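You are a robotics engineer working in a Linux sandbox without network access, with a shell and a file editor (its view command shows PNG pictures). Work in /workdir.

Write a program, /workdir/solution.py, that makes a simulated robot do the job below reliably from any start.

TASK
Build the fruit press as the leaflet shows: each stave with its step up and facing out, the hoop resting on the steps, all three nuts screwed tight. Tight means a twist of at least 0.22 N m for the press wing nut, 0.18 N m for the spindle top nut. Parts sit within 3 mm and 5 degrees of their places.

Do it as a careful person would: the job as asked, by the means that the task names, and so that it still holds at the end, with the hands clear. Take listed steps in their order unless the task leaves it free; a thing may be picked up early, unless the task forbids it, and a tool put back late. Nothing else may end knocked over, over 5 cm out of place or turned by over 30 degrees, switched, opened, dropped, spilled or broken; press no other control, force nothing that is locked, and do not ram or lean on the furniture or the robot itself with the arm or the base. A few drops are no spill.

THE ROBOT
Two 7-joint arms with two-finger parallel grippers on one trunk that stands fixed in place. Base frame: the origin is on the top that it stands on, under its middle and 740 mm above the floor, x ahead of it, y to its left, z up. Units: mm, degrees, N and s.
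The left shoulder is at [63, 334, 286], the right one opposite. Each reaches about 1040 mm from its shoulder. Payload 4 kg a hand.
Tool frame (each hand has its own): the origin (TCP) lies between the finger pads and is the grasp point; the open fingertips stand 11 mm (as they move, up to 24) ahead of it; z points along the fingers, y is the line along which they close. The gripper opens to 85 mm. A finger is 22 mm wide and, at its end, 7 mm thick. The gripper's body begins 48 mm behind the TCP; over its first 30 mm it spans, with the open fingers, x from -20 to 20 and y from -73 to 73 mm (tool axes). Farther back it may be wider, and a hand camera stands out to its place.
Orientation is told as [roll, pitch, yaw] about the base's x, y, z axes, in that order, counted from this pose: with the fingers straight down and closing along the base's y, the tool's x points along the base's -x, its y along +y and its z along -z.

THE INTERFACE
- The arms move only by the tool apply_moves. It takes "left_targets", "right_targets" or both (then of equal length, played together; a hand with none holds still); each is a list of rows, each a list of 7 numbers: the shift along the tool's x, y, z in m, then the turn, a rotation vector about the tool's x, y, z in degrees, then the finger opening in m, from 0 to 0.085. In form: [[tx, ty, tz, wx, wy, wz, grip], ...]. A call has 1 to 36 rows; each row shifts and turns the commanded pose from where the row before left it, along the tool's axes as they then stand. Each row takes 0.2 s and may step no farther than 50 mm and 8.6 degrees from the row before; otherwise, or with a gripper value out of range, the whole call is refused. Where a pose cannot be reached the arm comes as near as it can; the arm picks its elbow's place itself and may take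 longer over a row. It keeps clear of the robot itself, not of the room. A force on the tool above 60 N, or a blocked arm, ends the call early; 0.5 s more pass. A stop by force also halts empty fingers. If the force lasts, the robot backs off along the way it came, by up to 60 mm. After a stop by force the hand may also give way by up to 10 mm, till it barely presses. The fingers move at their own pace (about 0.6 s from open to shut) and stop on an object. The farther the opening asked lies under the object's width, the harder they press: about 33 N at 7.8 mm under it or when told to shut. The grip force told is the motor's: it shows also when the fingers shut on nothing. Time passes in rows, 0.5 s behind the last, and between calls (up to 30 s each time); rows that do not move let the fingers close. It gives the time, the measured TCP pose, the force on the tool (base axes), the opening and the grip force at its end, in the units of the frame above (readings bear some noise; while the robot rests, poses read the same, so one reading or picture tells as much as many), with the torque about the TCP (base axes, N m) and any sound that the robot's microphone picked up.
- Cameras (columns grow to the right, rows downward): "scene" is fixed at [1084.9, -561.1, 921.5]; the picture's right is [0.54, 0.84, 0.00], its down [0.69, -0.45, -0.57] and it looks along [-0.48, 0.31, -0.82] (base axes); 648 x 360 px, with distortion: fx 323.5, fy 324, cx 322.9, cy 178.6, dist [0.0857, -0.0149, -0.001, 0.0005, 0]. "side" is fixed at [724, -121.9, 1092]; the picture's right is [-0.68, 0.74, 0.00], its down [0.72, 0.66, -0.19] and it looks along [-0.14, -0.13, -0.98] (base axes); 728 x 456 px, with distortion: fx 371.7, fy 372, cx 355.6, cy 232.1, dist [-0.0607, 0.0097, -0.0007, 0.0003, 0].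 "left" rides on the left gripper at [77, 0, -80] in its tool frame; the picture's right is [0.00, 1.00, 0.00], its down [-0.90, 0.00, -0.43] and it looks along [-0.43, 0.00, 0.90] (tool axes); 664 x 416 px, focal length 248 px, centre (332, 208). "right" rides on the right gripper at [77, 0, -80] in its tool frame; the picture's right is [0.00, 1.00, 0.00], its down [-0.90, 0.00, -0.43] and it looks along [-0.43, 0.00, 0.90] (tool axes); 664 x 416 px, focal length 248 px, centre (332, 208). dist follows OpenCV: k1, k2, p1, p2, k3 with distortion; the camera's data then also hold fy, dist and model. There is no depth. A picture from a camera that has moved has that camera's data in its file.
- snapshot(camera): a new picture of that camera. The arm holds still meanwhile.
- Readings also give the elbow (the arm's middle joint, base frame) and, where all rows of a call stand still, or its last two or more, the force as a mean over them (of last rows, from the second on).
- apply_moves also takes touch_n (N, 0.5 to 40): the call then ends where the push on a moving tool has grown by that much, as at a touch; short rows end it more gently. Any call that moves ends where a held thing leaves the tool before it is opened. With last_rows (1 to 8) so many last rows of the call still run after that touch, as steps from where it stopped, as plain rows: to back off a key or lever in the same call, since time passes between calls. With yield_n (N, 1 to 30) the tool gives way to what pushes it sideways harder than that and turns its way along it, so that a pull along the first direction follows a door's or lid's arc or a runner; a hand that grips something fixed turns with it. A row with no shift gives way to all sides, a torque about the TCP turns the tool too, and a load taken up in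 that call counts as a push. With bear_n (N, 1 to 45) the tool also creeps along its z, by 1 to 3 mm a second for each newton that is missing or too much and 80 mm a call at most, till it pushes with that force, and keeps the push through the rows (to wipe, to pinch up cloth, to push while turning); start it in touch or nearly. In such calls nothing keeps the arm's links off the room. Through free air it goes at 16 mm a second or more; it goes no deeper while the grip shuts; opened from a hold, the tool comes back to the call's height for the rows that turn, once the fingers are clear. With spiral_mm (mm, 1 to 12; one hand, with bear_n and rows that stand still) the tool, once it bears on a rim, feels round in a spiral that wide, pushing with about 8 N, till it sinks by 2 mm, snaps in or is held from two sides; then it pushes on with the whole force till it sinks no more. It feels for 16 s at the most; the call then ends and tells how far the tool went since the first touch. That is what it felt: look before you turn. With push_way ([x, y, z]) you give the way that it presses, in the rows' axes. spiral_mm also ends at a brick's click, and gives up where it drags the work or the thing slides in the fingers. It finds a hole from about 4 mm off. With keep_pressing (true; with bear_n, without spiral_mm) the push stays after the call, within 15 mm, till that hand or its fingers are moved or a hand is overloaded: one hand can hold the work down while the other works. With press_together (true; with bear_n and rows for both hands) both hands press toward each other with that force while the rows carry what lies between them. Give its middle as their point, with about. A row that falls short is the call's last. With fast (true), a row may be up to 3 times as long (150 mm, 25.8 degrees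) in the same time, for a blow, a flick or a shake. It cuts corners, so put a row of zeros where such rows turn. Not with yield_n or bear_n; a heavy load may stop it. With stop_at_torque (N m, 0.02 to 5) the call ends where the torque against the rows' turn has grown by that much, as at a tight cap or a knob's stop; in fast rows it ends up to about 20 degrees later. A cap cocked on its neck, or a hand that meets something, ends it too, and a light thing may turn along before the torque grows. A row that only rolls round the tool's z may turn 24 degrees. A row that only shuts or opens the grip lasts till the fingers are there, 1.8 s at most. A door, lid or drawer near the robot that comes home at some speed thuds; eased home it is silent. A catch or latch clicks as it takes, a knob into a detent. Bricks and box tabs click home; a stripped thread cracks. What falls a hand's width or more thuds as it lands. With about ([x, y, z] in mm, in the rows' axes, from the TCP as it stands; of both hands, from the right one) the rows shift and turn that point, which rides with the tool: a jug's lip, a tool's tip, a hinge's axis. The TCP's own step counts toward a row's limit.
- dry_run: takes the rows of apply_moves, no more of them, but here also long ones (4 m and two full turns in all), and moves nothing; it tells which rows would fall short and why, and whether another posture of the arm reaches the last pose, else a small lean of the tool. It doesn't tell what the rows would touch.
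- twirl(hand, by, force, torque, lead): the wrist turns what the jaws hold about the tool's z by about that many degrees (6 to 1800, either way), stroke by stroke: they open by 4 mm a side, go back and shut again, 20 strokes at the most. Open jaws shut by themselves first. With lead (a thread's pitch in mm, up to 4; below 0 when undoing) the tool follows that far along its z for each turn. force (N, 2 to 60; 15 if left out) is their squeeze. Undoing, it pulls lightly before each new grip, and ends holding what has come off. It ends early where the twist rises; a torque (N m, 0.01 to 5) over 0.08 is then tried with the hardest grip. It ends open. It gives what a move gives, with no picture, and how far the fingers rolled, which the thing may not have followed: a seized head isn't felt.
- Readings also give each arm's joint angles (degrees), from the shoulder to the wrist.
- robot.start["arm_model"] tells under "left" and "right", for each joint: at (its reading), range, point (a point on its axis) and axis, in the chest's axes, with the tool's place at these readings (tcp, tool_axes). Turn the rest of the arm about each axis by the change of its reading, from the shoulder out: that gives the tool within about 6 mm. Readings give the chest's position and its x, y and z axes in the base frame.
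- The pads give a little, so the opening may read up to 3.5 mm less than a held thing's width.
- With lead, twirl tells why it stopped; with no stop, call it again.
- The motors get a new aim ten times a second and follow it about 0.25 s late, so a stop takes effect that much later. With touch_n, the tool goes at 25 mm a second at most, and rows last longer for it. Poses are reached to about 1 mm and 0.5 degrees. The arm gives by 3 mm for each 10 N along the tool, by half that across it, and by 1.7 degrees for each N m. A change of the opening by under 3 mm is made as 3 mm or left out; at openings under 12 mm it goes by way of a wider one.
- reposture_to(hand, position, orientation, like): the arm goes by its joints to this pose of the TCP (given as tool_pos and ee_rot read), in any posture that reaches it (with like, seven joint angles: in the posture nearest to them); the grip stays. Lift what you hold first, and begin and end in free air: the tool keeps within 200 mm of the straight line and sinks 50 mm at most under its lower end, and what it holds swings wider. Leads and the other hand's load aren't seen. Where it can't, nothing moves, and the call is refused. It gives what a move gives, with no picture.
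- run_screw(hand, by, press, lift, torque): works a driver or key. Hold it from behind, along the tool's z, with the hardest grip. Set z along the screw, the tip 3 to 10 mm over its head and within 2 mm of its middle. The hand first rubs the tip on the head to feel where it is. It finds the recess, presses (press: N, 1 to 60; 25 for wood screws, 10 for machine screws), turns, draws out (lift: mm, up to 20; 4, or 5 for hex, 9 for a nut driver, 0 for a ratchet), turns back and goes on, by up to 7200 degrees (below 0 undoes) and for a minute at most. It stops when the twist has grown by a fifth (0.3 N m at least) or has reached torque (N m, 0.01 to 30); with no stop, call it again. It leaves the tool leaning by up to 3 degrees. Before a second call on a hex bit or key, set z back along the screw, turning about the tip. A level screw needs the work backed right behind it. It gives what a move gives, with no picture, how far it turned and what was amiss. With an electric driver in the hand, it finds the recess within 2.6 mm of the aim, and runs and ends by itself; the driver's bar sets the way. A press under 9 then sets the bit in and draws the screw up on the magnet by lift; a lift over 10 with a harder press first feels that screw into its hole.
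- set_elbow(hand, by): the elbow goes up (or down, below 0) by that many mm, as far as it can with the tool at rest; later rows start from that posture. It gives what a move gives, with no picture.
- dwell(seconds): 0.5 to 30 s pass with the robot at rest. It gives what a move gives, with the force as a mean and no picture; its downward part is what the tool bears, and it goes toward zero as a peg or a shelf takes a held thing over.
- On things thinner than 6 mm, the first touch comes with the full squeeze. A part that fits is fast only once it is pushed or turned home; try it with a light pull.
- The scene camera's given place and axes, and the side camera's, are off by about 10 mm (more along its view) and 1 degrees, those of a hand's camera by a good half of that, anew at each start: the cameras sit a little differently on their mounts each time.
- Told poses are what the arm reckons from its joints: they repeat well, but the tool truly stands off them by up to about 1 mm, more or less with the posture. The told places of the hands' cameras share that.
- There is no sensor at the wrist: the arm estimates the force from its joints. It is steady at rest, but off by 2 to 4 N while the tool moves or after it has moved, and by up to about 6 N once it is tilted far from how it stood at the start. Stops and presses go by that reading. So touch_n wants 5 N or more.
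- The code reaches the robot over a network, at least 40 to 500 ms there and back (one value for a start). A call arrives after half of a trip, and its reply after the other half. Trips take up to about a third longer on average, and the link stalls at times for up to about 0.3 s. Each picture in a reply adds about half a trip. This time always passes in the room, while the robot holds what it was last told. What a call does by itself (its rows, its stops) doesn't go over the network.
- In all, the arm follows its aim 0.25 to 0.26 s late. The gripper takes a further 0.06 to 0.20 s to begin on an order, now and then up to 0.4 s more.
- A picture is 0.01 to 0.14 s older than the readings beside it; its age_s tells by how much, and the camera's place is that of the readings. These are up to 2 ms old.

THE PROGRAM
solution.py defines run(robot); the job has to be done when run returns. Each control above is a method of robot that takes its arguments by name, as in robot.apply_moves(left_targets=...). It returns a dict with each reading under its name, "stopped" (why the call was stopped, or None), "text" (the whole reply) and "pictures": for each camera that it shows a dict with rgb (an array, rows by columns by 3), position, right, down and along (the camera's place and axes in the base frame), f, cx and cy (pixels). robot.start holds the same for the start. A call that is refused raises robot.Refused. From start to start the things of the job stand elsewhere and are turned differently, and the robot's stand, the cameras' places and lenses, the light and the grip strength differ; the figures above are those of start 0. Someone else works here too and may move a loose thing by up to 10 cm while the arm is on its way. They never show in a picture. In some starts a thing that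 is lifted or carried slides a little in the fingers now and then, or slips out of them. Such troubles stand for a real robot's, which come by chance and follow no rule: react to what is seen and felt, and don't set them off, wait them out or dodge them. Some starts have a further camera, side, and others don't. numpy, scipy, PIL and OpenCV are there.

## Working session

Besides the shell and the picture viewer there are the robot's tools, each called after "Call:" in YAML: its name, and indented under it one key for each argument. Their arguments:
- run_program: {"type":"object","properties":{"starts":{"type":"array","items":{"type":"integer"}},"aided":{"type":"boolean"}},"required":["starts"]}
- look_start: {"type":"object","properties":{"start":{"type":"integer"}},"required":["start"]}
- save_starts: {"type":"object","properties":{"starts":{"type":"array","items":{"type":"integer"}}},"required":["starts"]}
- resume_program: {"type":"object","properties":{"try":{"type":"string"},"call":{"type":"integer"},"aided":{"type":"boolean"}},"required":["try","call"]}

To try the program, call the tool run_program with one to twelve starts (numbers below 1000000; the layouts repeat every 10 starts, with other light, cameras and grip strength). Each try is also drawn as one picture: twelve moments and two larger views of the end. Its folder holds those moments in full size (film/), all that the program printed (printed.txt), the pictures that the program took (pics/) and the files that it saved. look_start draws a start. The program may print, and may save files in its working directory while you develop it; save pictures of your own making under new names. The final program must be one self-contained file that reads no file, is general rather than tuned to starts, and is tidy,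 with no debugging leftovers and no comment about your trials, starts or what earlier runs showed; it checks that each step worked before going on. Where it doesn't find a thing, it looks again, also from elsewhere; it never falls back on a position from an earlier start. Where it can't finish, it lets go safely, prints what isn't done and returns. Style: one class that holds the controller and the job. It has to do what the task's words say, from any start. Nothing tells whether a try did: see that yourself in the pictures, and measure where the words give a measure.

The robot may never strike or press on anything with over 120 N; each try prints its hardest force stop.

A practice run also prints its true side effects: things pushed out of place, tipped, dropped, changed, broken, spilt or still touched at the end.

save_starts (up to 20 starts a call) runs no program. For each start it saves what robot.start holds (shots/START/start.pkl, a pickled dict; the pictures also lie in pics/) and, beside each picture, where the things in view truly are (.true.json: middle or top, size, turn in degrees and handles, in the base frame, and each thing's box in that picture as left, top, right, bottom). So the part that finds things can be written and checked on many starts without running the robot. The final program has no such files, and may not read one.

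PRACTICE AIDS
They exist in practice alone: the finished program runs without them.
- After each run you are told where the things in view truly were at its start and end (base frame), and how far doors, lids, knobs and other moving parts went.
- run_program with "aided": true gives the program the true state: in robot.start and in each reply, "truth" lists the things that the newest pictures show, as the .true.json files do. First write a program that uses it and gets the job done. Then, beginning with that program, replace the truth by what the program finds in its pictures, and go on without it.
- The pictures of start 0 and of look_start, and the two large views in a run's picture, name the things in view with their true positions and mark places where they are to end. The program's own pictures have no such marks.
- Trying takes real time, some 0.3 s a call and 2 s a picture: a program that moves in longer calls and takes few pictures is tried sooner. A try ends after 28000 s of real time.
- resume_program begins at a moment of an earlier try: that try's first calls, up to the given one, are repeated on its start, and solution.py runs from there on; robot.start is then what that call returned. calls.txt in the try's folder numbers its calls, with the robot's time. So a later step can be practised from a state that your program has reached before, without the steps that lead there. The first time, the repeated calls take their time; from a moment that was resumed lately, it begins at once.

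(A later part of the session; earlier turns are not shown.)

Call:
run_program:
  starts: [90,91,92,93,94,95,96,97,98,99]

```text
start 90: the program ran to its end; ended at 2011 s after 744 calls; force stops 0; side effects: none; picture: runs/026_start90/film.png
truly, at the start (base frame, mm): fruit press base middle [559.0, -186.0, 102.0], turned 5.0 degrees; slotted foot ring middle [828.0, -163.0, 17.0], turned 3.0 degrees; oak press stave middle [161.0, -260.0, 59.0], turned 0.0 degrees; oak press stave middle [213.0, -260.0, 59.0], turned 0.0 degrees; oak press stave middle [265.0, -260.0, 59.0], turned 0.0 degrees; oak press stave middle [317.0, -260.0, 59.0], turned 0.0 degrees; oak press stave middle [369.0, -260.0, 59.0], turned 0.0 degrees; oak press stave middle [161.0, -190.0, 59.0], turned 0.0 degrees; oak press stave middle [213.0, -190.0, 59.0], turned 0.0 degrees; oak press stave middle [265.0, -190.0, 59.0], turned 0.0 degrees; oak press stave middle [317.0, -190.0, 59.0], turned 0.0 degrees; oak press stave middle [369.0, -190.0, 59.0], turned 0.0 degrees; press basket hoop middle [776.0, -316.0, 21.0], turned 3.0 degrees; pressing plunger middle [931.0, -268.0, 54.0], turned 3.0 degrees; press beam with spindle middle [265.0, -118.0, 75.0], turned 0.0 degrees; press turning bar middle [265.0, -335.0, 24.0], turned 0.0 degrees
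truly, at the end (base frame, mm): fruit press base middle [559.0, -186.0, 102.0], turned 5.0 degrees; slotted foot ring middle [558.0, -175.0, 39.0], turned 5.0 degrees; oak press stave middle [604.0, -155.0, 81.0], turned 113.0 degrees; oak press stave middle [563.0, -225.0, 81.0], turned 5.0 degrees; oak press stave middle [513.0, -195.0, 81.0], turned -67.0 degrees; oak press stave middle [533.0, -218.0, 81.0], turned -31.0 degrees; oak press stave middle [584.0, -132.0, 81.0], turned 149.0 degrees; oak press stave middle [510.0, -164.0, 81.0], turned -103.0 degrees; oak press stave middle [554.0, -125.0, 81.0], turned -175.0 degrees; oak press stave middle [526.0, -137.0, 81.0], turned -139.0 degrees; oak press stave middle [591.0, -213.0, 81.0], turned 41.0 degrees; oak press stave middle [607.0, -186.0, 81.0], turned 78.0 degrees; press basket hoop middle [558.0, -176.0, 131.0], turned 28.0 degrees; pressing plunger middle [559.0, -176.0, 76.0], turned -37.0 degrees; press beam with spindle middle [558.0, -175.0, 192.0], turned 5.0 degrees; press turning bar middle [559.0, -175.0, 236.0], turned 5.0 degrees
Setback with the stave: the rack is not where it was seen.
Setback with the plunger: the hand was stopped on its way (stopped in row 5 (right hand): the held thing left the tool; the commanded pose is now the measured one).
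Setback with the plunger: the hand was stopped on its way (stopped in row 6 (right hand): the held thing left the tool; the commanded pose is now the measured one).
Setback with the wing nut: the hand was stopped on its way (stopped in row 10 (right hand): the held thing left the tool; the commanded pose is now the measured one).
The press is built and its three nuts are tight.

start 91: the program ran to its end; ended at 1604 s after 617 calls; force stops 0; side effects: none; picture: runs/026_start91/film.png
truly, at the start (base frame, mm): fruit press base middle [559.0, -176.0, 102.0], turned 3.0 degrees; slotted foot ring middle [835.0, -156.0, 17.0], turned -2.0 degrees; oak press stave middle [161.0, -260.0, 59.0], turned 0.0 degrees; oak press stave middle [213.0, -260.0, 59.0], turned 0.0 degrees; oak press stave middle [265.0, -260.0, 59.0], turned 0.0 degrees; oak press stave middle [317.0, -260.0, 59.0], turned 0.0 degrees; oak press stave middle [369.0, -260.0, 59.0], turned 0.0 degrees; oak press stave middle [161.0, -190.0, 59.0], turned 0.0 degrees; oak press stave middle [213.0, -190.0, 59.0], turned 0.0 degrees; oak press stave middle [265.0, -190.0, 59.0], turned 0.0 degrees; oak press stave middle [317.0, -190.0, 59.0], turned 0.0 degrees; oak press stave middle [369.0, -190.0, 59.0], turned 0.0 degrees; press basket hoop middle [789.0, -334.0, 21.0], turned 160.0 degrees; pressing plunger middle [929.0, -269.0, 54.0], turned -2.0 degrees; press beam with spindle middle [265.0, -118.0, 75.0], turned 0.0 degrees; press turning bar middle [197.0, -352.0, 14.0], turned -9.0 degrees
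truly, at the end (base frame, mm): fruit press base middle [559.0, -176.0, 102.0], turned 3.0 degrees; slotted foot ring middle [559.0, -165.0, 39.0], turned -177.0 degrees; oak press stave middle [606.0, -147.0, 81.0], turned 111.0 degrees; oak press stave middle [562.0, -215.0, 81.0], turned 3.0 degrees; oak press stave middle [513.0, -183.0, 81.0], turned -69.0 degrees; oak press stave middle [532.0, -208.0, 81.0], turned -33.0 degrees; oak press stave middle [586.0, -123.0, 81.0], turned 147.0 degrees; oak press stave middle [511.0, -152.0, 81.0], turned -105.0 degrees; oak press stave middle [557.0, -115.0, 81.0], turned -177.0 degrees; oak press stave middle [528.0, -126.0, 81.0], turned -141.0 degrees; oak press stave middle [590.0, -204.0, 81.0], turned 39.0 degrees; oak press stave middle [608.0, -178.0, 81.0], turned 75.0 degrees; press basket hoop middle [558.0, -165.0, 131.0], turned -177.0 degrees; pressing plunger middle [558.0, -165.0, 76.0], turned -14.0 degrees; press beam with spindle middle [558.0, -165.0, 192.0], turned 3.0 degrees; press turning bar middle [559.0, -165.0, 236.0], turned -177.0 degrees
The press is built and its three nuts are tight.

start 92: the program ran to its end; ended at 2339 s after 993 calls; force stops 0; side effects: none; picture: runs/026_start92/film.png
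truly, at the start (base frame, mm): fruit press base middle [563.0, -201.0, 102.0], turned -5.0 degrees; slotted foot ring middle [837.0, -150.0, 17.0], turned -2.0 degrees; oak press stave middle [158.0, -245.0, 59.0], turned 2.0 degrees; oak press stave middle [210.0, -243.0, 59.0], turned 2.0 degrees; oak press stave middle [262.0, -241.0, 59.0], turned 2.0 degrees; oak press stave middle [314.0, -239.0, 59.0], turned 2.0 degrees; oak press stave middle [366.0, -237.0, 59.0], turned 2.0 degrees; oak press stave middle [156.0, -175.0, 59.0], turned 2.0 degrees; oak press stave middle [208.0, -173.0, 59.0], turned 2.0 degrees; oak press stave middle [260.0, -171.0, 59.0], turned 2.0 degrees; oak press stave middle [312.0, -169.0, 59.0], turned 2.0 degrees; oak press stave middle [364.0, -167.0, 59.0], turned 2.0 degrees; press basket hoop middle [771.0, -298.0, 21.0], turned -2.0 degrees; pressing plunger middle [972.0, -346.0, 54.0], turned -5.0 degrees; press beam with spindle middle [257.0, -99.0, 75.0], turned 2.0 degrees; press turning bar middle [258.0, -350.0, 14.0], turned 36.0 degrees
truly, at the end (base frame, mm): fruit press base middle [563.0, -212.0, 102.0], turned 0.0 degrees; slotted foot ring middle [564.0, -202.0, 39.0], turned 180.0 degrees; oak press stave middle [611.0, -187.0, 81.0], turned 108.0 degrees; oak press stave middle [564.0, -152.0, 81.0], turned 179.0 degrees; oak press stave middle [593.0, -161.0, 81.0], turned 143.0 degrees; oak press stave middle [534.0, -242.0, 81.0], turned -36.0 degrees; oak press stave middle [516.0, -186.0, 81.0], turned -109.0 degrees; oak press stave middle [563.0, -252.0, 81.0], turned 0.0 degrees; oak press stave middle [516.0, -217.0, 81.0], turned -72.0 degrees; oak press stave middle [535.0, -161.0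, 81.0], turned -144.0 degrees; oak press stave middle [593.0, -242.0, 81.0], turned 35.0 degrees; oak press stave middle [611.0, -218.0, 81.0], turned 72.0 degrees; press basket hoop middle [563.0, -203.0, 131.0], turned 18.0 degrees; pressing plunger middle [564.0, -202.0, 76.0], turned 68.0 degrees; press beam with spindle middle [564.0, -202.0, 192.0], turned 0.0 degrees; press turning bar middle [564.0, -202.0, 236.0], turned 0.0 degrees
Setback with the stave: the hand was stopped on its way (stopped in row 3 (right hand): the held thing left the tool; the commanded pose is now the measured one).
Setback with the stave: it does not go into its place.
Setback with the stave: it has shifted in the fingers.
Setback with the stave: it slipped out of the fingers.
Setback with the bar: the hand was stopped on its way (stopped in row 7 (right hand): the held thing left the tool; the commanded pose is now the measured one).
Setback with the bar: the fingers did not get hold of it.
The press is built and its three nuts are tight.

start 93: the program ran to its end; ended at 1518 s after 621 calls; force stops 0; side effects: none; picture: runs/026_start93/film.png
truly, at the start (base frame, mm): fruit press base middle [554.0, -171.0, 102.0], turned -1.0 degrees; slotted foot ring middle [815.0, -147.0, 17.0], turned 0.0 degrees; oak press stave middle [159.0, -250.0, 59.0], turned -5.0 degrees; oak press stave middle [211.0, -254.0, 59.0], turned -5.0 degrees; oak press stave middle [263.0, -259.0, 59.0], turned -5.0 degrees; oak press stave middle [315.0, -263.0, 59.0], turned -5.0 degrees; oak press stave middle [367.0, -268.0, 59.0], turned -5.0 degrees; oak press stave middle [165.0, -180.0, 59.0], turned -5.0 degrees; oak press stave middle [217.0, -185.0,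 59.0], turned -5.0 degrees; oak press stave middle [269.0, -189.0, 59.0], turned -5.0 degrees; oak press stave middle [321.0, -194.0, 59.0], turned -5.0 degrees; oak press stave middle [373.0, -198.0, 59.0], turned -5.0 degrees; press basket hoop middle [782.0, -354.0, 21.0], turned 14.0 degrees; pressing plunger middle [946.0, -342.0, 54.0], turned 96.0 degrees; press beam with spindle middle [275.0, -117.0, 75.0], turned -5.0 degrees; press turning bar middle [257.0, -334.0, 24.0], turned -5.0 degrees
truly, at the end (base frame, mm): fruit press base middle [554.0, -171.0, 102.0], turned -1.0 degrees; slotted foot ring middle [555.0, -160.0, 39.0], turned 179.0 degrees; oak press stave middle [603.0, -145.0, 81.0], turned 107.0 degrees; oak press stave middle [556.0, -110.0, 81.0], turned 179.0 degrees; oak press stave middle [585.0, -120.0, 81.0], turned 143.0 degrees; oak press stave middle [583.0, -201.0, 81.0], turned 35.0 degrees; oak press stave middle [525.0, -200.0, 81.0], turned -37.0 degrees; oak press stave middle [554.0, -209.0, 81.0], turned -1.0 degrees; oak press stave middle [507.0, -174.0, 81.0], turned -73.0 degrees; oak press stave middle [527.0, -118.0, 81.0], turned -145.0 degrees; oak press stave middle [508.0, -143.0, 81.0], turned -109.0 degrees; oak press stave middle [603.0, -176.0, 81.0], turned 71.0 degrees; press basket hoop middle [555.0, -160.0, 131.0], turned 32.0 degrees; pressing plunger middle [555.0, -160.0, 76.0], turned 159.0 degrees; press beam with spindle middle [555.0, -160.0, 192.0], turned -1.0 degrees; press turning bar middle [555.0, -160.0, 236.0], turned 179.0 degrees
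Setback with the wing nut: the fingers did not get hold of it.
Setback with the wing nut: the fingers did not get hold of it.
The press is built and its three nuts are tight.

start 94: the program ran to its end; ended at 1631 s after 578 calls; force stops 0; side effects: none; picture: runs/026_start94/film.png
truly, at the start (base frame, mm): fruit press base middle [550.0, -180.0, 102.0], turned 0.0 degrees; slotted foot ring middle [833.0, -149.0, 17.0], turned 2.0 degrees; oak press stave middle [165.0, -264.0, 59.0], turned 2.0 degrees; oak press stave middle [217.0, -263.0, 59.0], turned 2.0 degrees; oak press stave middle [269.0, -261.0, 59.0], turned 2.0 degrees; oak press stave middle [321.0, -260.0, 59.0], turned 2.0 degrees; oak press stave middle [373.0, -258.0, 59.0], turned 2.0 degrees; oak press stave middle [163.0, -194.0, 59.0], turned 2.0 degrees; oak press stave middle [215.0, -193.0, 59.0], turned 2.0 degrees; oak press stave middle [267.0, -191.0, 59.0], turned 2.0 degrees; oak press stave middle [319.0, -190.0, 59.0], turned 2.0 degrees; oak press stave middle [371.0, -188.0, 59.0], turned 2.0 degrees; press basket hoop middle [718.0, -360.0, 18.0], turned -107.0 degrees; pressing plunger middle [935.0, -256.0, 54.0], turned 2.0 degrees; press beam with spindle middle [265.0, -119.0, 75.0], turned 2.0 degrees; press turning bar middle [249.0, -349.0, 20.0], turned -102.0 degrees
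truly, at the end (base frame, mm): fruit press base middle [550.0, -180.0, 102.0], turned 0.0 degrees; slotted foot ring middle [551.0, -169.0, 39.0], turned -180.0 degrees; oak press stave middle [599.0, -153.0, 81.0], turned 108.0 degrees; oak press stave middle [551.0, -119.0, 81.0], turned -180.0 degrees; oak press stave middle [522.0, -210.0, 81.0], turned -36.0 degrees; oak press stave middle [580.0, -128.0, 81.0], turned 144.0 degrees; oak press stave middle [503.0, -153.0, 81.0], turned -107.0 degrees; oak press stave middle [551.0, -219.0, 81.0], turned 0.0 degrees; oak press stave middle [503.0, -184.0, 81.0], turned -72.0 degrees; oak press stave middle [521.0, -128.0, 81.0], turned -144.0 degrees; oak press stave middle [580.0, -209.0, 81.0], turned 36.0 degrees; oak press stave middle [599.0, -184.0, 81.0], turned 72.0 degrees; press basket hoop middle [552.0, -169.0, 131.0], turned -88.0 degrees; pressing plunger middle [552.0, -168.0, 76.0], turned -15.0 degrees; press beam with spindle middle [551.0, -169.0, 192.0], turned 0.0 degrees; press turning bar middle [551.0, -169.0, 236.0], turned -180.0 degrees
Setback with the bar: it did not come up with the hand.
The press is built and its three nuts are tight.

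start 95: the program ran to its end; ended at 1818 s after 729 calls; force stops 0; side effects: none; picture: runs/026_start95/film.png
truly, at the start (base frame, mm): fruit press base middle [550.0, -180.0, 102.0], turned 0.0 degrees; slotted foot ring middle [825.0, -156.0, 17.0], turned 0.0 degrees; oak press stave middle [166.0, -255.0, 59.0], turned -1.0 degrees; oak press stave middle [218.0, -256.0, 59.0], turned -1.0 degrees; oak press stave middle [270.0, -257.0, 59.0], turned -1.0 degrees; oak press stave middle [322.0, -258.0, 59.0], turned -1.0 degrees; oak press stave middle [374.0, -259.0, 59.0], turned -1.0 degrees; oak press stave middle [167.0, -185.0, 59.0], turned -1.0 degrees; oak press stave middle [219.0, -186.0, 59.0], turned -1.0 degrees; oak press stave middle [271.0, -187.0, 59.0], turned -1.0 degrees; oak press stave middle [323.0, -188.0, 59.0], turned -1.0 degrees; oak press stave middle [375.0, -189.0, 59.0], turned -1.0 degrees; press basket hoop middle [683.0, -353.0, 18.0], turned 169.0 degrees; pressing plunger middle [827.0, -276.0, 54.0], turned -81.0 degrees; press beam with spindle middle [272.0, -115.0, 75.0], turned -1.0 degrees; press turning bar middle [323.0, -390.0, 14.0], turned 158.0 degrees
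truly, at the end (base frame, mm): fruit press base middle [550.0, -180.0, 102.0], turned 0.0 degrees; slotted foot ring middle [550.0, -168.0, 39.0], turned 180.0 degrees; oak press stave middle [598.0, -153.0, 81.0], turned 108.0 degrees; oak press stave middle [550.0, -118.0, 81.0], turned 180.0 degrees; oak press stave middle [579.0, -128.0, 81.0], turned 144.0 degrees; oak press stave middle [520.0, -208.0, 81.0], turned -36.0 degrees; oak press stave middle [502.0, -152.0, 81.0], turned -108.0 degrees; oak press stave middle [550.0, -218.0, 81.0], turned 0.0 degrees; oak press stave middle [502.0, -183.0, 81.0], turned -72.0 degrees; oak press stave middle [521.0, -128.0, 81.0], turned -144.0 degrees; oak press stave middle [580.0, -209.0, 81.0], turned 36.0 degrees; oak press stave middle [598.0, -183.0, 81.0], turned 72.0 degrees; press basket hoop middle [550.0, -168.0, 131.0], turned -168.0 degrees; pressing plunger middle [551.0, -168.0, 76.0], turned -121.0 degrees; press beam with spindle middle [551.0, -169.0, 192.0], turned 0.0 degrees; press turning bar middle [550.0, -169.0, 236.0], turned 180.0 degrees
Setback with the hoop: it is not where it was seen.
Setback with the wing nut: it did not come up with the hand.
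Setback with the wing nut: the fingers did not get hold of it.
Setback with the wing nut: it leans otherwise than it seemed to.
Setback with the top nut: the fingers did not get hold of it.
Setback with the top nut: the fingers did not get hold of it.
Setback with the top nut: the fingers did not get hold of it.
Setback with the top nut: found no clear way for the hand.
The press is built and its three nuts are tight.

start 96: the program ran to its end; ended at 1619 s after 612 calls; force stops 0; side effects: none; picture: runs/026_start96/film.png
truly, at the start (base frame, mm): fruit press base middle [376.0, 124.0, 102.0], turned 42.0 degrees; slotted foot ring middle [564.0, 338.0, 17.0], turned 41.0 degrees; oak press stave middle [126.0, -210.0, 59.0], turned 41.0 degrees; oak press stave middle [165.0, -175.0, 59.0], turned 41.0 degrees; oak press stave middle [204.0, -141.0, 59.0], turned 41.0 degrees; oak press stave middle [242.0, -106.0, 59.0], turned 41.0 degrees; oak press stave middle [281.0, -72.0, 59.0], turned 41.0 degrees; oak press stave middle [79.0, -157.0, 59.0], turned 41.0 degrees; oak press stave middle [118.0, -123.0, 59.0], turned 41.0 degrees; oak press stave middle [157.0, -89.0, 59.0], turned 41.0 degrees; oak press stave middle [196.0, -54.0, 59.0], turned 41.0 degrees; oak press stave middle [235.0, -20.0, 59.0], turned 41.0 degrees; press basket hoop middle [616.0, 158.0, 21.0], turned -136.0 degrees; pressing plunger middle [788.0, 326.0, 52.0], turned 126.0 degrees; press beam with spindle middle [109.0, -35.0, 75.0], turned 41.0 degrees; press turning bar middle [384.0, -151.0, 14.0], turned 42.0 degrees
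truly, at the end (base frame, mm): fruit press base middle [376.0, 124.0, 102.0], turned 42.0 degrees; slotted foot ring middle [369.0, 131.0, 39.0], turned 42.0 degrees; oak press stave middle [403.0, 94.0, 81.0], turned 42.0 degrees; oak press stave middle [394.0, 174.0, 81.0], turned 150.0 degrees; oak press stave middle [374.0, 81.0, 81.0], turned 6.0 degrees; oak press stave middle [320.0, 142.0, 81.0], turned -102.0 degrees; oak press stave middle [418.0, 121.0, 81.0], turned 78.0 degrees; oak press stave middle [344.0, 88.0, 81.0], turned -30.0 degrees; oak press stave middle [364.0, 181.0, 81.0], turned -174.0 degrees; oak press stave middle [323.0, 111.0, 81.0], turned -66.0 degrees; oak press stave middle [415.0, 151.0, 81.0], turned 114.0 degrees; oak press stave middle [335.0, 168.0, 81.0], turned -138.0 degrees; press basket hoop middle [369.0, 130.0, 131.0], turned -154.0 degrees; pressing plunger middle [369.0, 130.0, 76.0], turned 127.0 degrees; press beam with spindle middle [368.0, 131.0, 192.0], turned 42.0 degrees; press turning bar middle [368.0, 131.0, 236.0], turned -135.0 degrees
Setback with the top nut: it does not go into its place.
The press is built and its three nuts are tight.

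start 97: the program ran to its end; ended at 2226 s after 761 calls; force stops 0; side effects: none; picture: runs/026_start97/film.png
truly, at the start (base frame, mm): fruit press base middle [549.0, -194.0, 102.0], turned -10.0 degrees; slotted foot ring middle [850.0, -171.0, 17.0], turned 169.0 degrees; oak press stave middle [164.0, -245.0, 59.0], turned -1.0 degrees; oak press stave middle [216.0, -245.0, 59.0], turned -1.0 degrees; oak press stave middle [268.0, -246.0, 59.0], turned -1.0 degrees; oak press stave middle [320.0, -246.0, 59.0], turned -1.0 degrees; oak press stave middle [372.0, -247.0, 59.0], turned -1.0 degrees; oak press stave middle [164.0, -175.0, 59.0], turned -1.0 degrees; oak press stave middle [216.0, -175.0, 59.0], turned -1.0 degrees; oak press stave middle [268.0, -176.0, 59.0], turned -1.0 degrees; oak press stave middle [320.0, -176.0, 59.0], turned -1.0 degrees; oak press stave middle [372.0, -177.0, 59.0], turned -1.0 degrees; press basket hoop middle [764.0, -324.0, 21.0], turned -1.0 degrees; pressing plunger middle [985.0, -341.0, 52.0], turned -64.0 degrees; press beam with spindle middle [269.0, -104.0, 75.0], turned -1.0 degrees; press turning bar middle [267.0, -321.0, 24.0], turned -1.0 degrees
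truly, at the end (base frame, mm): fruit press base middle [549.0, -193.0, 102.0], turned -10.0 degrees; slotted foot ring middle [552.0, -182.0, 39.0], turned 171.0 degrees; oak press stave middle [601.0, -175.0, 81.0], turned 99.0 degrees; oak press stave middle [543.0, -231.0, 81.0], turned -10.0 degrees; oak press stave middle [517.0, -218.0, 81.0], turned -46.0 degrees; oak press stave middle [587.0, -147.0, 81.0], turned 135.0 degrees; oak press stave middle [508.0, -159.0, 81.0], turned -118.0 degrees; oak press stave middle [560.0, -133.0, 81.0], turned 170.0 degrees; oak press stave middle [502.0, -189.0, 81.0], turned -82.0 degrees; oak press stave middle [530.0, -138.0, 81.0], turned -153.0 degrees; oak press stave middle [574.0, -227.0, 81.0], turned 26.0 degrees; oak press stave middle [597.0, -205.0, 81.0], turned 63.0 degrees; press basket hoop middle [553.0, -183.0, 131.0], turned 10.0 degrees; pressing plunger middle [552.0, -183.0, 76.0], turned 27.0 degrees; press beam with spindle middle [552.0, -183.0, 192.0], turned -10.0 degrees; press turning bar middle [552.0, -182.0, 236.0], turned 170.0 degrees
Setback with the wing nut: the fingers did not get hold of it.
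Setback with the wing nut: the fingers did not get hold of it.
Setback with the wing nut: the fingers did not get hold of it.
Setback with the wing nut: the fingers did not get hold of it.
Leaving out a picture: found no clear way for the hand.
Setback with the wing nut: the fingers did not get hold of it.
Looking from elsewhere: found no clear way for the hand.
Looking from elsewhere: found no clear way for the hand.
Looking from elsewhere: found no clear way for the hand.
Setback with the wing nut: the fingers did not get hold of it.
The press is built and its three nuts are tight.

start 98: the program ran to its end; ended at 1738 s after 657 calls; force stops 0; side effects: none; picture: runs/026_start98/film.png
truly, at the start (base frame, mm): fruit press base middle [550.0, -180.0, 102.0], turned 0.0 degrees; slotted foot ring middle [874.0, -155.0, 17.0], turned 170.0 degrees; oak press stave middle [161.0, -260.0, 59.0], turned 0.0 degrees; oak press stave middle [213.0, -260.0, 59.0], turned 0.0 degrees; oak press stave middle [265.0, -260.0, 59.0], turned 0.0 degrees; oak press stave middle [317.0, -260.0, 59.0], turned 0.0 degrees; oak press stave middle [369.0, -260.0, 59.0], turned 0.0 degrees; oak press stave middle [161.0, -190.0, 59.0], turned 0.0 degrees; oak press stave middle [213.0, -190.0, 59.0], turned 0.0 degrees; oak press stave middle [265.0, -190.0, 59.0], turned 0.0 degrees; oak press stave middle [317.0, -190.0, 59.0], turned 0.0 degrees; oak press stave middle [369.0, -190.0, 59.0], turned 0.0 degrees; press basket hoop middle [753.0, -334.0, 21.0], turned -40.0 degrees; pressing plunger middle [984.0, -359.0, 52.0], turned 62.0 degrees; press beam with spindle middle [265.0, -118.0, 75.0], turned 0.0 degrees; press turning bar middle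 [237.0, -347.0, 20.0], turned -124.0 degrees
truly, at the end (base frame, mm): fruit press base middle [550.0, -180.0, 102.0], turned 0.0 degrees; slotted foot ring middle [551.0, -169.0, 39.0], turned 0.0 degrees; oak press stave middle [598.0, -153.0, 81.0], turned 108.0 degrees; oak press stave middle [551.0, -219.0, 81.0], turned 0.0 degrees; oak press stave middle [503.0, -184.0, 81.0], turned -72.0 degrees; oak press stave middle [580.0, -128.0, 81.0], turned 144.0 degrees; oak press stave middle [522.0, -210.0, 81.0], turned -36.0 degrees; oak press stave middle [503.0, -153.0, 81.0], turned -108.0 degrees; oak press stave middle [551.0, -119.0, 81.0], turned -180.0 degrees; oak press stave middle [522.0, -128.0, 81.0], turned -144.0 degrees; oak press stave middle [580.0, -210.0, 81.0], turned 36.0 degrees; oak press stave middle [599.0, -184.0, 81.0], turned 72.0 degrees; press basket hoop middle [551.0, -169.0, 131.0], turned -19.0 degrees; pressing plunger middle [551.0, -168.0, 76.0], turned 31.0 degrees; press beam with spindle middle [551.0, -169.0, 192.0], turned 0.0 degrees; press turning bar middle [551.0, -169.0, 236.0], turned -180.0 degrees
Setback with the bar: found no clear way for the hand.
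The press is built and its three nuts are tight.

start 99: the program ran to its end; ended at 1606 s after 664 calls; force stops 0; side effects: none; picture: runs/026_start99/film.png
truly, at the start (base frame, mm): fruit press base middle [374.0, 122.0, 102.0], turned 44.0 degrees; slotted foot ring middle [552.0, 332.0, 17.0], turned 45.0 degrees; oak press stave middle [151.0, -218.0, 59.0], turned 46.0 degrees; oak press stave middle [188.0, -180.0, 59.0], turned 46.0 degrees; oak press stave middle [224.0, -143.0, 59.0], turned 46.0 degrees; oak press stave middle [260.0, -106.0, 59.0], turned 46.0 degrees; oak press stave middle [297.0, -69.0, 59.0], turned 46.0 degrees; oak press stave middle [101.0, -169.0, 59.0], turned 46.0 degrees; oak press stave middle [137.0, -132.0, 59.0], turned 46.0 degrees; oak press stave middle [174.0, -94.0, 59.0], turned 46.0 degrees; oak press stave middle [210.0, -57.0, 59.0], turned 46.0 degrees; oak press stave middle [246.0, -20.0, 59.0], turned 46.0 degrees; press basket hoop middle [616.0, 183.0, 21.0], turned 45.0 degrees; pressing plunger middle [747.0, 371.0, 51.0], turned 47.0 degrees; press beam with spindle middle [122.0, -44.0, 75.0], turned 46.0 degrees; press turning bar middle [298.0, -217.0, 14.0], turned 56.0 degrees
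truly, at the end (base frame, mm): fruit press base middle [374.0, 122.0, 102.0], turned 44.0 degrees; slotted foot ring middle [367.0, 130.0, 39.0], turned 44.0 degrees; oak press stave middle [332.0, 166.0, 81.0], turned -136.0 degrees; oak press stave middle [416.0, 121.0, 81.0], turned 80.0 degrees; oak press stave middle [390.0, 174.0, 81.0], turned 152.0 degrees; oak press stave middle [402.0, 94.0, 81.0], turned 44.0 degrees; oak press stave middle [374.0, 81.0, 81.0], turned 8.0 degrees; oak press stave middle [343.0, 86.0, 81.0], turned -28.0 degrees; oak press stave middle [360.0, 180.0, 81.0], turned -172.0 degrees; oak press stave middle [317.0, 138.0, 81.0], turned -100.0 degrees; oak press stave middle [322.0, 108.0, 81.0], turned -64.0 degrees; oak press stave middle [412.0, 152.0, 81.0], turned 116.0 degrees; press basket hoop middle [367.0, 131.0, 131.0], turned 29.0 degrees; pressing plunger middle [367.0, 131.0, 76.0], turned 36.0 degrees; press beam with spindle middle [366.0, 131.0, 192.0], turned 44.0 degrees; press turning bar middle [366.0, 131.0, 236.0], turned 44.0 degrees
The press is built and its three nuts are tight.
```

```bash
cd /workdir; diff -r src src_old9 && echo same; ls runs/026_start92 | grep -v "^v\|^at"; ls runs/026_start92/film; for s in 90 91 92 93 94 95 96 97 98 99; do grep "==== end" runs/026_start$s/log.txt; done; grep -n "Setback\|====\|PLAN\|Looking\|LOWERED.*False" runs/026_start92/log.txt | cut -c1-200 | sed -n 1,60p
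```

```text
same
calls.txt
film
film.png
log.txt
pics
printed.txt
solution.py
00_0s.png
01_60s.png
02_142s.png
03_229s.png
04_356s.png
05_550s.png
06_772s.png
07_1061s.png
08_1311s.png
09_1620s.png
10_1914s.png
11_2339s.png
==== end 2010.5 real 3679 cpu 418
==== end 1603.8 real 3103 cpu 270
==== end 2338.8 real 4446 cpu 420
==== end 1517.7 real 3125 cpu 384
==== end 1630.3 real 3100 cpu 271
==== end 1817.6 real 3393 cpu 393
==== end 1619.3 real 3193 cpu 293
==== end 2226.0 real 3922 cpu 562
==== end 1738.3 real 3265 cpu 306
==== end 1605.5 real 3081 cpu 302
76:==== ring: call 29, t70.4, real 353 s, cpu 71 s, 225 MB
85:PLAN ring right final True score -1.3 w24.5 grip [-17.5, 48.1, 30.1] rpy [0.0, -18.0, -153.0] tilt 18->18 to [564.4, -190.4, 30.0] rpy [0.0, 0.0, -5.1] 3.2s
125:==== stave: call 52, t152.7, real 454 s, cpu 85 s, 225 MB
126:PLAN stave right final True score 0.3 w12 grip [5.6, 0.0, 88.9] rpy [0.0, -32.0, 180.0] tilt 32->32 to [613.3, -179.5, 30.0] rpy [0.0, 0.0, 102.7] 2.4s
161:==== stave: call 69, t189.2, real 503 s, cpu 89 s, 225 MB
162:PLAN stave right final True score 1.6 w12 grip [0.7, 0.0, 82.4] rpy [0.0, -16.0, 180.0] tilt 16->16 to [568.6, -139.7, 30.0] rpy [0.0, 0.0, 174.7] 0.9s
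195:==== stave: call 85, t219.8, real 544 s, cpu 92 s, 225 MB
196:PLAN stave right final True score 0.5 w12 grip [-1.5, 0.0, 90.4] rpy [0.0, -8.0, 0.0] tilt 8->8 to [518.5, -170.0, 30.0] rpy [0.0, 0.0, -113.2] 0.9s
229:==== stave: call 102, t251.7, real 583 s, cpu 96 s, 225 MB
230:PLAN stave right final True score 0.0 w12 grip [1.5, 0.0, 90.4] rpy [0.0, -8.0, 180.0] tilt 8->8 to [598.0, -151.9, 30.0] rpy [0.0, 0.0, 138.6] 0.5s
261:==== stave: call 116, t277.2, real 616 s, cpu 98 s, 225 MB
262:PLAN stave right final True score 1.6 w12 grip [0.0, 0.0, 90.5] rpy [0.0, 0.0, 0.0] tilt 0->0 to [539.2, -146.6, 30.0] rpy [0.0, 0.0, -149.4] 0.5s
448:LOWERED stave False calls 56 [-1.6, -0.7, 22.0] [0.1, -0.1, -0.3]
689:LOWERED stave False calls 80 [-2.4, -3.5, 24.1] [-0.2, -0.2, 0.0]
854:PLAN stave right final PUSH score -4.1 w0 grip [10.6, 28.3, -3.7] rpy [-110.0, 60.0, -67.1] tilt 48->48 to [513.0, -128.2, 36.5] rpy [84.6, -3.9, 121.0] 22.7s
874:PLAN stave right final False score -0.7 w58.0R grip [4.6, 15.8, 75.9] rpy [-80.2, -38.8, -19.0] tilt 0->0 to [386.8, 21.6, 9.1] rpy [82.2, -12.7, 161.0] 9.3s
891:Setback with the stave: the hand was stopped on its way (stopped in row 3 (right hand): the held thing left the tool; the commanded pose is now the measured one).
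913:PLAN stave right final PUSH score -1.3 w0 grip [24.5, 22.0, 96.3] rpy [132.4, -6.9, 148.0] tilt 48->48 to [431.4, -73.8, 6.0] rpy [90.0, 0.0, 74.8] 29.2s
941:PLAN stave right final False score -1.3 w52.0R grip [-0.2, 20.8, 30.6] rpy [90.0, -48.0, 180.0] tilt 0->0 to [416.2, 64.7, 12.0] rpy [90.0, -0.0, 72.0] 7.0s
973:PLAN stave right final False score -14.5 w24 grip [0.0, 22.7, 71.0] rpy [0.0, -60.0, -90.0] tilt 30->60 to [404.7, 68.9, 0.0] rpy [0.0, 0.0, 90.0] 1.0s
1002:PLAN stave right final True score 2.9 w12 grip [0.0, 0.0, 82.5] rpy [0.0, 0.0, 0.0] tilt 0->0 to [539.2, -148.1, 30.0] rpy [0.0, 0.0, -149.2] 0.6s
1034:LOWERED stave False calls 5 [-0.0, -1.1, 23.8] [0.1, 0.3, -0.6]
1055:LOWERED stave False calls 5 [-1.3, 1.1, 23.9] [0.2, 0.8, 0.2]
1075:LOWERED stave False calls 4 [-0.8, 0.1, 23.4] [-0.2, 0.1, -0.1]
1077:Setback with the stave: it does not go into its place.
1085:Setback with the stave: it has shifted in the fingers.
1090:Setback with the stave: it slipped out of the fingers.
1114:PLAN stave right final False score -17.3 w24 grip [0.0, -20.6, 76.7] rpy [0.0, 45.0, -90.0] tilt 45->45 to [402.8, 65.6, 0.0] rpy [0.0, 0.0, -120.0] 0.3s
1146:PLAN stave right final True score 0.4 w12 grip [0.0, 0.0, 82.5] rpy [0.0, 0.0, 0.0] tilt 0->0 to [536.8, -151.7, 30.0] rpy [0.0, 0.0, -148.6] 0.6s
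1176:LOWERED stave False calls 4 [0.4, -0.4, 23.2] [-0.2, 0.0, -0.3]
1207:==== stave: call 511, t1009.2, real 2146 s, cpu 240 s, 238 MB
1208:PLAN stave right final True score 1.7 w12 grip [4.3, 0.0, 81.9] rpy [0.0, 8.0, 0.0] tilt 8->8 to [516.0, -216.7, 30.0] rpy [0.0, 0.0, -72.4] 0.6s
1240:==== stave: call 527, t1041.4, real 2186 s, cpu 244 s, 238 MB
1241:PLAN stave right final True score 1.5 w12 grip [1.0, 0.0, 82.3] rpy [0.0, -24.0, 180.0] tilt 24->24 to [562.7, -251.6, 30.0] rpy [0.0, 0.0, -0.8] 0.6s
1275:==== stave: call 542, t1069.4, real 2227 s, cpu 246 s, 238 MB
1276:PLAN stave right final True score 1.5 w12 grip [-4.3, 0.0, 81.9] rpy [0.0, -8.0, 0.0] tilt 8->8 to [611.3, -218.0, 30.0] rpy [0.0, 0.0, 70.8] 0.7s
1314:==== stave: call 559, t1105.6, real 2284 s, cpu 249 s, 238 MB
1315:PLAN stave right final True score 1.7 w12 grip [0.0, 0.0, 90.5] rpy [0.0, 0.0, 180.0] tilt 0->0 to [533.8, -242.3, 30.0] rpy [0.0, 0.0, -36.4] 0.5s
1350:==== stave: call 573, t1130.0, real 2334 s, cpu 252 s, 238 MB
1351:PLAN stave right final True score 1.2 w12 grip [0.0, 0.0, 90.5] rpy [0.0, 0.0, 0.0] tilt 0->0 to [592.9, -242.7, 30.0] rpy [0.0, 0.0, 35.5] 0.6s
1386:==== hoop: call 590, t1167.7, real 2406 s, cpu 254 s, 238 MB
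1396:PLAN hoop right final True score 3.4 w4 grip [53.5, 0.0, 33.9] rpy [0.0, 0.0, -90.0] tilt 0->0 to [563.4, -202.3, 125.0] rpy [0.0, 0.0, 159.7] 1.6s
1431:==== plunger: call 611, t1207.3, real 2462 s, cpu 259 s, 238 MB
1441:PLAN plunger right final False score -6.3 w26 grip [6.5, 0.0, 89.7] rpy [0.0, 40.0, 0.0] tilt 40->40 to [403.1, 77.6, 0.0] rpy [0.0, 0.0, -60.0] 2.7s
1469:PLAN plunger right final True score 1.9 w26 grip [0.0, 0.0, 97.0] rpy [0.0, 0.0, 0.0] tilt 0->0 to [563.1, -202.4, 30.0] rpy [0.0, 0.0, 59.7] 4.7s
1506:==== beam: call 652, t1305.7, real 2589 s, cpu 271 s, 238 MB
1507:PLAN beam right final True score 4.5 w10 grip [0.0, 0.0, 86.0] rpy [0.0, 0.0, -90.0] tilt 0->0 to [563.0, -202.5, 170.0] rpy [0.0, 0.0, 179.9] 0.3s
1537:==== wing nut: call 667, t1332.7, real 2634 s, cpu 274 s, 238 MB
1550:PLAN wing nut right final False score -36.1 w11 grip [9.8, 24.9, 5.5] rpy [90.0, 0.0, 150.0] tilt 49->30 to [202.2, -173.3, 26.3] rpy [90.0, 0.0, 92.1] 21.3s
1587:PLAN wing nut right final False score -5.0 w42 grip [0.0, 12.6, 26.1] rpy [0.0, 50.0, 90.0] tilt 40->50 to [403.8, 77.3, 0.0] rpy [0.0, 0.0, 60.0] 6.1s
1617:PLAN wing nut right final True score 4.7 w42 grip [0.0, 0.0, 28.9] rpy [0.0, 0.0, -90.0] tilt 0->0 to [481.8, -202.6, 186.0] rpy [0.0, 0.0, -0.1] 1.7s
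1679:==== wing nut: call 759, t1638.8, real 3232 s, cpu 319 s, 241 MB
1691:PLAN wing nut right final False score -14.7 w42 grip [0.0, -19.9, 19.5] rpy [90.0, 90.0, 0.0] tilt 22->72 to [442.8, 57.9, 2.7] rpy [-18.0, 0.0, -120.0] 4.2s
1723:PLAN wing nut right final True score 4.7 w42 grip [0.0, 0.0, 28.9] rpy [0.0, 0.0, -90.0] tilt 0->0 to [644.8, -202.4, 186.0] rpy [0.0, 0.0, -0.2] 1.6s
1786:==== bar: call 831, t1882.2, real 3698 s, cpu 337 s, 247 MB
1798:PLAN bar right final False score -13.2 w27.6 grip [0.0, 14.9, 30.2] rpy [0.0, -30.0, -90.0] tilt 30->30 to [422.6, 59.5, -0.0] rpy [0.0, 0.0, -150.0] 0.4s
1832:PLAN bar right final True score 3.1 w27.6 grip [0.0, 0.0, 25.9] rpy [0.0, 0.0, 0.0] tilt 0->0 to [562.6, -200.5, 230.5] rpy [0.0, 0.0, 179.4] 0.2s
1845:Setback with the bar: the hand was stopped on its way (stopped in row 7 (right hand): the held thing left the tool; the commanded pose is now the measured one).
1877:PLAN bar right final True score 1.3 w27.6 grip [0.0, 0.0, 25.9] rpy [0.0, 0.0, 0.0] tilt 0->0 to [562.6, -200.5, 230.5] rpy [0.0, 0.0, 179.4] 0.2s
1887:Setback with the bar: the fingers did not get hold of it.
```

View /workdir/runs/026_start92/film.png

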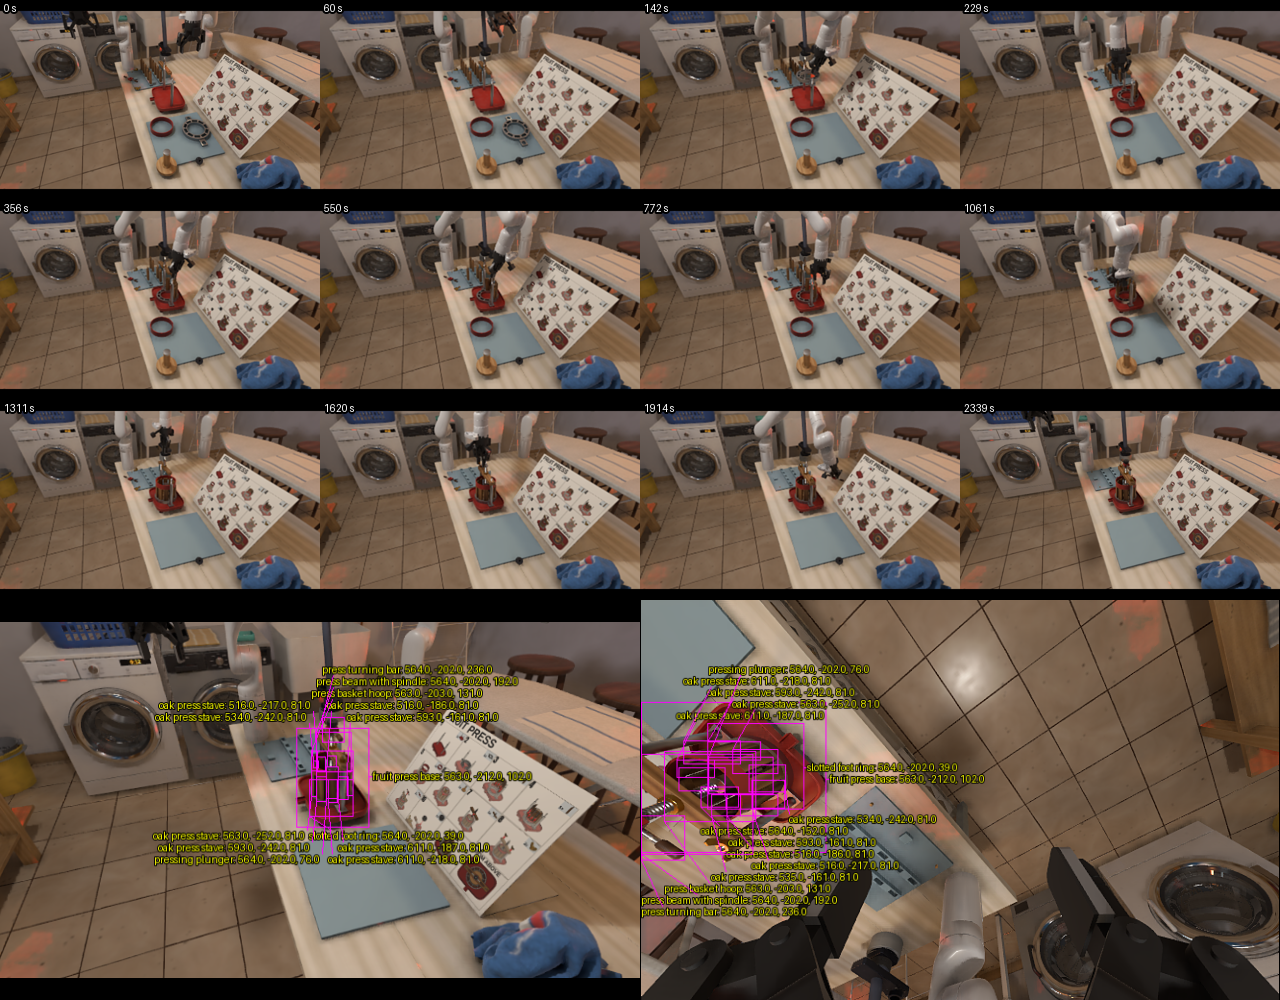

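```bash
cd /workdir; sed -n 261,345p runs/026_start92/log.txt | cut -c1-235
```

```text
==== stave: call 116, t277.2, real 616 s, cpu 98 s, 225 MB
PLAN stave right final True score 1.6 w12 grip [0.0, 0.0, 90.5] rpy [0.0, 0.0, 0.0] tilt 0->0 to [539.2, -146.6, 30.0] rpy [0.0, 0.0, -149.4] 0.5s
#117 t282.1 r approach.travel 15 at [ 259.4 -171.5  153.4] [0.  0.1 1.9] F [1.4 0.9 1.1] Tz 0.05 gap 24.0 0.0 J [ 33   7  -6 133   1  40 142]
#118 snap v039
      refit rack 0.47 n1090 by [-0.5, -0.1, 0.0] [0.0, 0.0, -0.0]
      refit stave 0.47 n165 by [0.7, 0.2, -0.0] [0.1, -0.3, 0.3]
        facing margin 0.11
#119 t285.5 r fetch.grasp 4 10 at [ 260.  -171.2   97.6] [0.  0.1 2.3] F [1.4 1.2 0.2] Tz 0.05 gap 24.0 0.0 J [ 36  16  -3 138   2  26 142]
#120 t286.8 r squeeze.set_fingers 1 at [ 259.9 -171.    97.8] [ 0.4 -0.2  2.3] F [ 0.   0.  -0.4] Tz -0.05 gap 12.0 35.3 J [ 35  16  -3 138   1  26 143]
#121 t288.0 r advance.fetch 2 at [ 260.6 -170.2  128.8] [ 0.4 -0.3  2.3] F [0.1 0.5 0.4] Tz -0.05 gap 6.0 33.2 J [ 35  11  -4 135   1  34 143]
#122 snap v040
      check_hold stave 0.23 n90 by [-0.1, 1.0, 0.1] [0.7, 0.0, -0.1]
      slid? 0.28 in tool [1.1, -2.4, 9.1] [-0.5, -0.0, -0.1]
      slid? 0.35 in tool [4.5, -2.3, 6.1] [-0.6, 3.4, -0.1]
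      slid? 0.45 in tool [1.2, -2.2, 4.4] [-1.0, -0.1, -0.4]
#123 t294.4 r fit_in.travel 24 at [ 540.  -150.   233.7] [  -0.8    0.4 -149.4] F [0.8 1.6 1.5] Tz 0.02 gap 6.0 33.5 J [ 34  32  24  79 -14  72  22]
#124 snap v041
      check_hold stave 0.39 n90 by [0.2, -0.2, -0.1] [-0.0, -0.0, -0.1]
      slid? 0.45 in tool [-0.7, -0.0, -2.5] [0.1, 0.0, 0.0]
      slid? 0.54 in tool [8.2, 1.3, -4.0] [-0.6, 5.6, 0.2]
      slid? 0.58 in tool [6.8, 0.7, 0.1] [-0.1, 5.2, 2.3]
      refit base 0.54 n1026 by [0.5, -0.0, 0.0] [0.0, 0.0, -0.2]
      align stave 0.66 n292 by [-0.2, 0.2, 0.0] [0.0, 0.0, 0.2]
#125 t297.1 r advance.fit_in 6 at [ 546.7 -148.4  164. ] [  -0.9   -4.4 -147.8] F [ 0.7  0.7 24.6] Tz 0.05 gap 6.0 32.6 J [ 34  40  24  79 -16  69  24]
#126 snap v042
      check_hold stave 0.17 n58 by [0.4, -0.7, -0.1] [-0.4, -0.2, -0.0]
      slid? 0.30 in tool [4.5, -0.2, 1.3] [0.1, 3.2, -0.1]
      slid? 0.35 in tool [2.1, 2.0, -2.3] [-2.0, -0.1, -0.8]
      refit base 0.45 n872 by [0.0, -0.1, 0.0] [0.0, 0.0, 0.2]
      align stave 0.67 n235 by [0.1, 0.1, 0.0] [0.0, 0.0, 0.1]
#127 t299.3 r press.press 13 7 at [ 547.1 -148.   160.7] [  -1.1   -3.8 -147.4] F [-1.1  1.1  2.9] Tz -0.04 gap 6.0 33.3 J [ 33  40  23  80 -16  68  24] 
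      >> ["stopped in row 3 (right hand): the force on the tool changed by as much as was asked; the commanded pose now lies on the row's line, as far along as the tool got"]
#128 t301.1 r press.press 10 11 at [ 547.  -148.1  160.7] [  -1.1   -3.8 -147.4] F [-0.8  0.9  2.5] Tz 0.07 gap 6.0 34.0 J [ 33  40  23  80 -16  68  24] 
      >> ["stopped in row 5 (right hand): the force on the tool changed by as much as was asked; the commanded pose now lies on the row's line, as far along as the tool got"]
   PRESSED stave to 36.1 off aim [1.3 0.3 0. ] grip [0.8, 3.5, -4.1] rpy [1.2, -5.0, -2.1]
#129 t302.0 r lower.lower 1 at [ 546.8 -148.1  167.5] [  -1.1   -3.8 -147.4] F [0.6 2.1 1.2] Tz -0.16 gap 6.0 33.0 J [ 33  39  23  79 -15  69  24]
#130 snap v043
      check_hold stave 0.23 n71 by [0.1, -0.0, -0.1] [-0.1, -0.1, 0.0]
      slid? 0.30 in tool [-10.2, -1.1, 5.7] [0.4, -5.8, -0.2]
      slid? 0.29 in tool [-3.4, 1.7, -1.5] [-1.3, -4.1, 1.8]
      refit base 0.45 n877 by [-0.3, -0.3, 0.0] [0.0, 0.0, 0.1]
      align stave 0.66 n231 by [0.0, -0.1, 0.0] [0.0, 0.0, 0.2]
#131 t305.1 r press.press 11 7 at [ 542.9 -148.5  162.7] [  -1.3   -4.8 -146.4] F [0.8 0.7 2.1] Tz -0.04 gap 6.0 33.3 J [ 33  40  23  79 -15  69  25] 
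      >> ["stopped in row 8 (right hand): the force on the tool changed by as much as was asked; the commanded pose now lies on the row's line, as far along as the tool got"]
#132 t306.9 r press.press 4 11 at [ 542.2 -148.4  162.5] [  -1.3   -4.9 -146.4] F [0.4 1.6 2.4] Tz 0.0 gap 6.0 33.6 J [ 33  40  23  79 -15  69  25] 
      >> ["stopped in row 4 (right hand): the force on the tool changed by as much as was asked; the commanded pose now lies on the row's line, as far along as the tool got"]
   PRESSED stave to 18.8 off aim [ 1.1 -0.7 -0. ] grip [1.2, 3.5, -23.2] rpy [1.2, -5.0, -2.1]
#133 t307.9 r lower.lower 1 at [ 542.2 -149.3  169.5] [  -1.4   -4.8 -146.4] F [0.3 2.4 1. ] Tz -0.17 gap 6.0 33.3 J [ 33  39  23  79 -15  70  25]
#134 snap v044
      check_hold stave 0.24 n82 by [-1.3, 2.2, 0.1] [0.9, 0.6, 0.1]
      slid? 0.37 in tool [17.7, -1.1, -6.2] [0.5, 8.5, -0.1]
      slid? 0.43 in tool [2.9, -4.5, -2.6] [2.6, 4.0, -0.2]
      refit base 0.45 n902 by [-1.2, -0.9, 0.0] [0.0, 0.0, -0.1]
      align stave 0.65 n264 by [-0.1, -0.1, 0.0] [0.0, 0.0, -0.2]
#135 t310.8 r press.press 10 7 at [ 544.4 -145.8  162.6] [   1.3   -8.8 -147.4] F [1.  2.3 3.1] Tz 0.02 gap 6.5 33.9 J [ 35  42  24  74 -12  74  21] 
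      >> ["stopped in row 7 (right hand): the force on the tool changed by as much as was asked; the commanded pose now lies on the row's line, as far along as the tool got"]
#136 t312.8 r press.press 4 11 at [ 544.2 -146.6  162.8] [   1.3   -8.7 -147.4] F [1.7 3.4 1.7] Tz -0.07 gap 6.5 33.1 J [ 35  42  24  74 -12  74  21] 
      >> ["stopped in row 4 (right hand): the force on the tool changed by as much as was asked; the commanded pose now lies on the row's line, as far along as the tool got"]
   PRESSED stave to 19.6 off aim [ 1.5 -0.5 -0.8] grip [5.9, 2.6, -22.7] rpy [-1.4, -8.9, -1.8]
#137 t313.7 r lower.lower 1 at [ 543.5 -147.5  168.6] [   1.3   -8.6 -147.4] F [1.4 3.2 0.5] Tz -0.21 gap 6.5 33.8 J [ 35  42  24  74 -12  75  21]
#138 snap v045
      check_hold stave 0.11 n75 by [0.4, -0.8, 0.0] [-0.3, -0.2, -0.0]
      slid? 0.19 in tool [0.3, -1.4, -4.8] [0.6, 0.0, -0.1]
      slid? 0.25 in tool [31.2, 0.1, -9.8] [0.0, 15.6, 0.0]
      slid? 0.39 in tool [12.9, -5.2, -4.3] [3.7, 4.4, 2.9]
      refit base 0.44 n893 by [0.2, -0.0, 0.0] [0.0, 0.0, 0.0]
      align stave 0.58 n277 by [-0.1, -0.1, 0.0] [0.0, 0.0, -0.1]
#139 t316.9 r press.press 10 7 at [ 546.  -147.8  162.3] [   1.4   -9.5 -147.2] F [-0.3  3.1  2.1] Tz 0.08 gap 6.5 33.6 J [ 34  43  23  73 -12  75  21] 
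      >> ["stopped in row 9 (right hand): the force on the tool changed by as much as was asked; the commanded pose now lies on the row's line, as far along as the tool got"]
#140 t318.9 r press.press 4 11 at [ 545.6 -147.8  162.3] [   1.4   -9.5 -147.3] F [0.2 3.8 2.4] Tz 0.02 gap 6.5 33.6 J [ 34  43  23  73 -12  75  21] 
      >> ["stopped in row 4 (right hand): the force on the tool changed by as much as was asked; the commanded pose now lies on the row's line, as far along as the tool got"]
   PRESSED stave to 16.6 off aim [ 0.8 -0.2 -0.3] grip [5.9, 2.6, -25.3] rpy [-1.4, -8.9, -1.8]
#141 t320.0 r lower.lower 1 at [ 545.4 -148.8  168.7] [   1.4   -9.4 -147.3] F [1.  3.1 1.2] Tz -0.14 gap 6.5 33.7 J [ 34  42  23  73 -12  76  21]
#142 snap v046
      check_hold stave 0.09 n74 by [0.7, -1.2, -0.0] [-0.5, -0.3, -0.0]
      slid? 0.18 in tool [6.4, -0.6, -5.4] [0.2, 4.1, -0.1]
      slid? 0.23 in tool [-8.8, -5.3, -0.6] [3.0, -2.2, -0.4]
      refit base 0.43 n889 by [0.1, 0.1, 0.0] [0.0, 0.0, 0.2]
      align stave 0.56 n252 by [-0.1, -0.0, 0.0] [0.0, 0.0, 0.1]
#143 t323.3 r press.press 10 7 at [ 545.5 -146.9  160.8] [   1.7   -8.6 -147. ] F [0.4 0.5 2. ] Tz 0.0 gap 6.0 33.9 J [ 35  42  23  75 -12  74  21] 
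      >> ["stopped in row 9 (right hand): the force on the tool changed by as much as was asked; the commanded pose now lies on the row's line, as far along as the tool got"]
#144 t325.3 r press.press 4 11 at [ 545.7 -146.6  160.9] [   1.6   -8.9 -147. ] F [1.3 2.3 2.1] Tz 0.02 gap 6.0 33.6 J [ 34  43  23  74 -11  74  21] 
      >> ["stopped in row 4 (right hand): the force on the tool changed by as much as was asked; the commanded pose now lies on the row's line, as far along as the tool got"]
   PRESSED stave to 15.1 off aim [ 0.5  0.2 -0.4] grip [5.9, 2.6, -25.3] rpy [-1.4, -8.9, -1.8]
#145 t326.3 r lower.lower 1 at [ 544.8 -146.6  167. ] [   1.4   -9.1 -147. ] F [1.1 3.  1.7] Tz -0.04 gap 6.0 33.2 J [ 34  42  22  74 -11  75  21]
```

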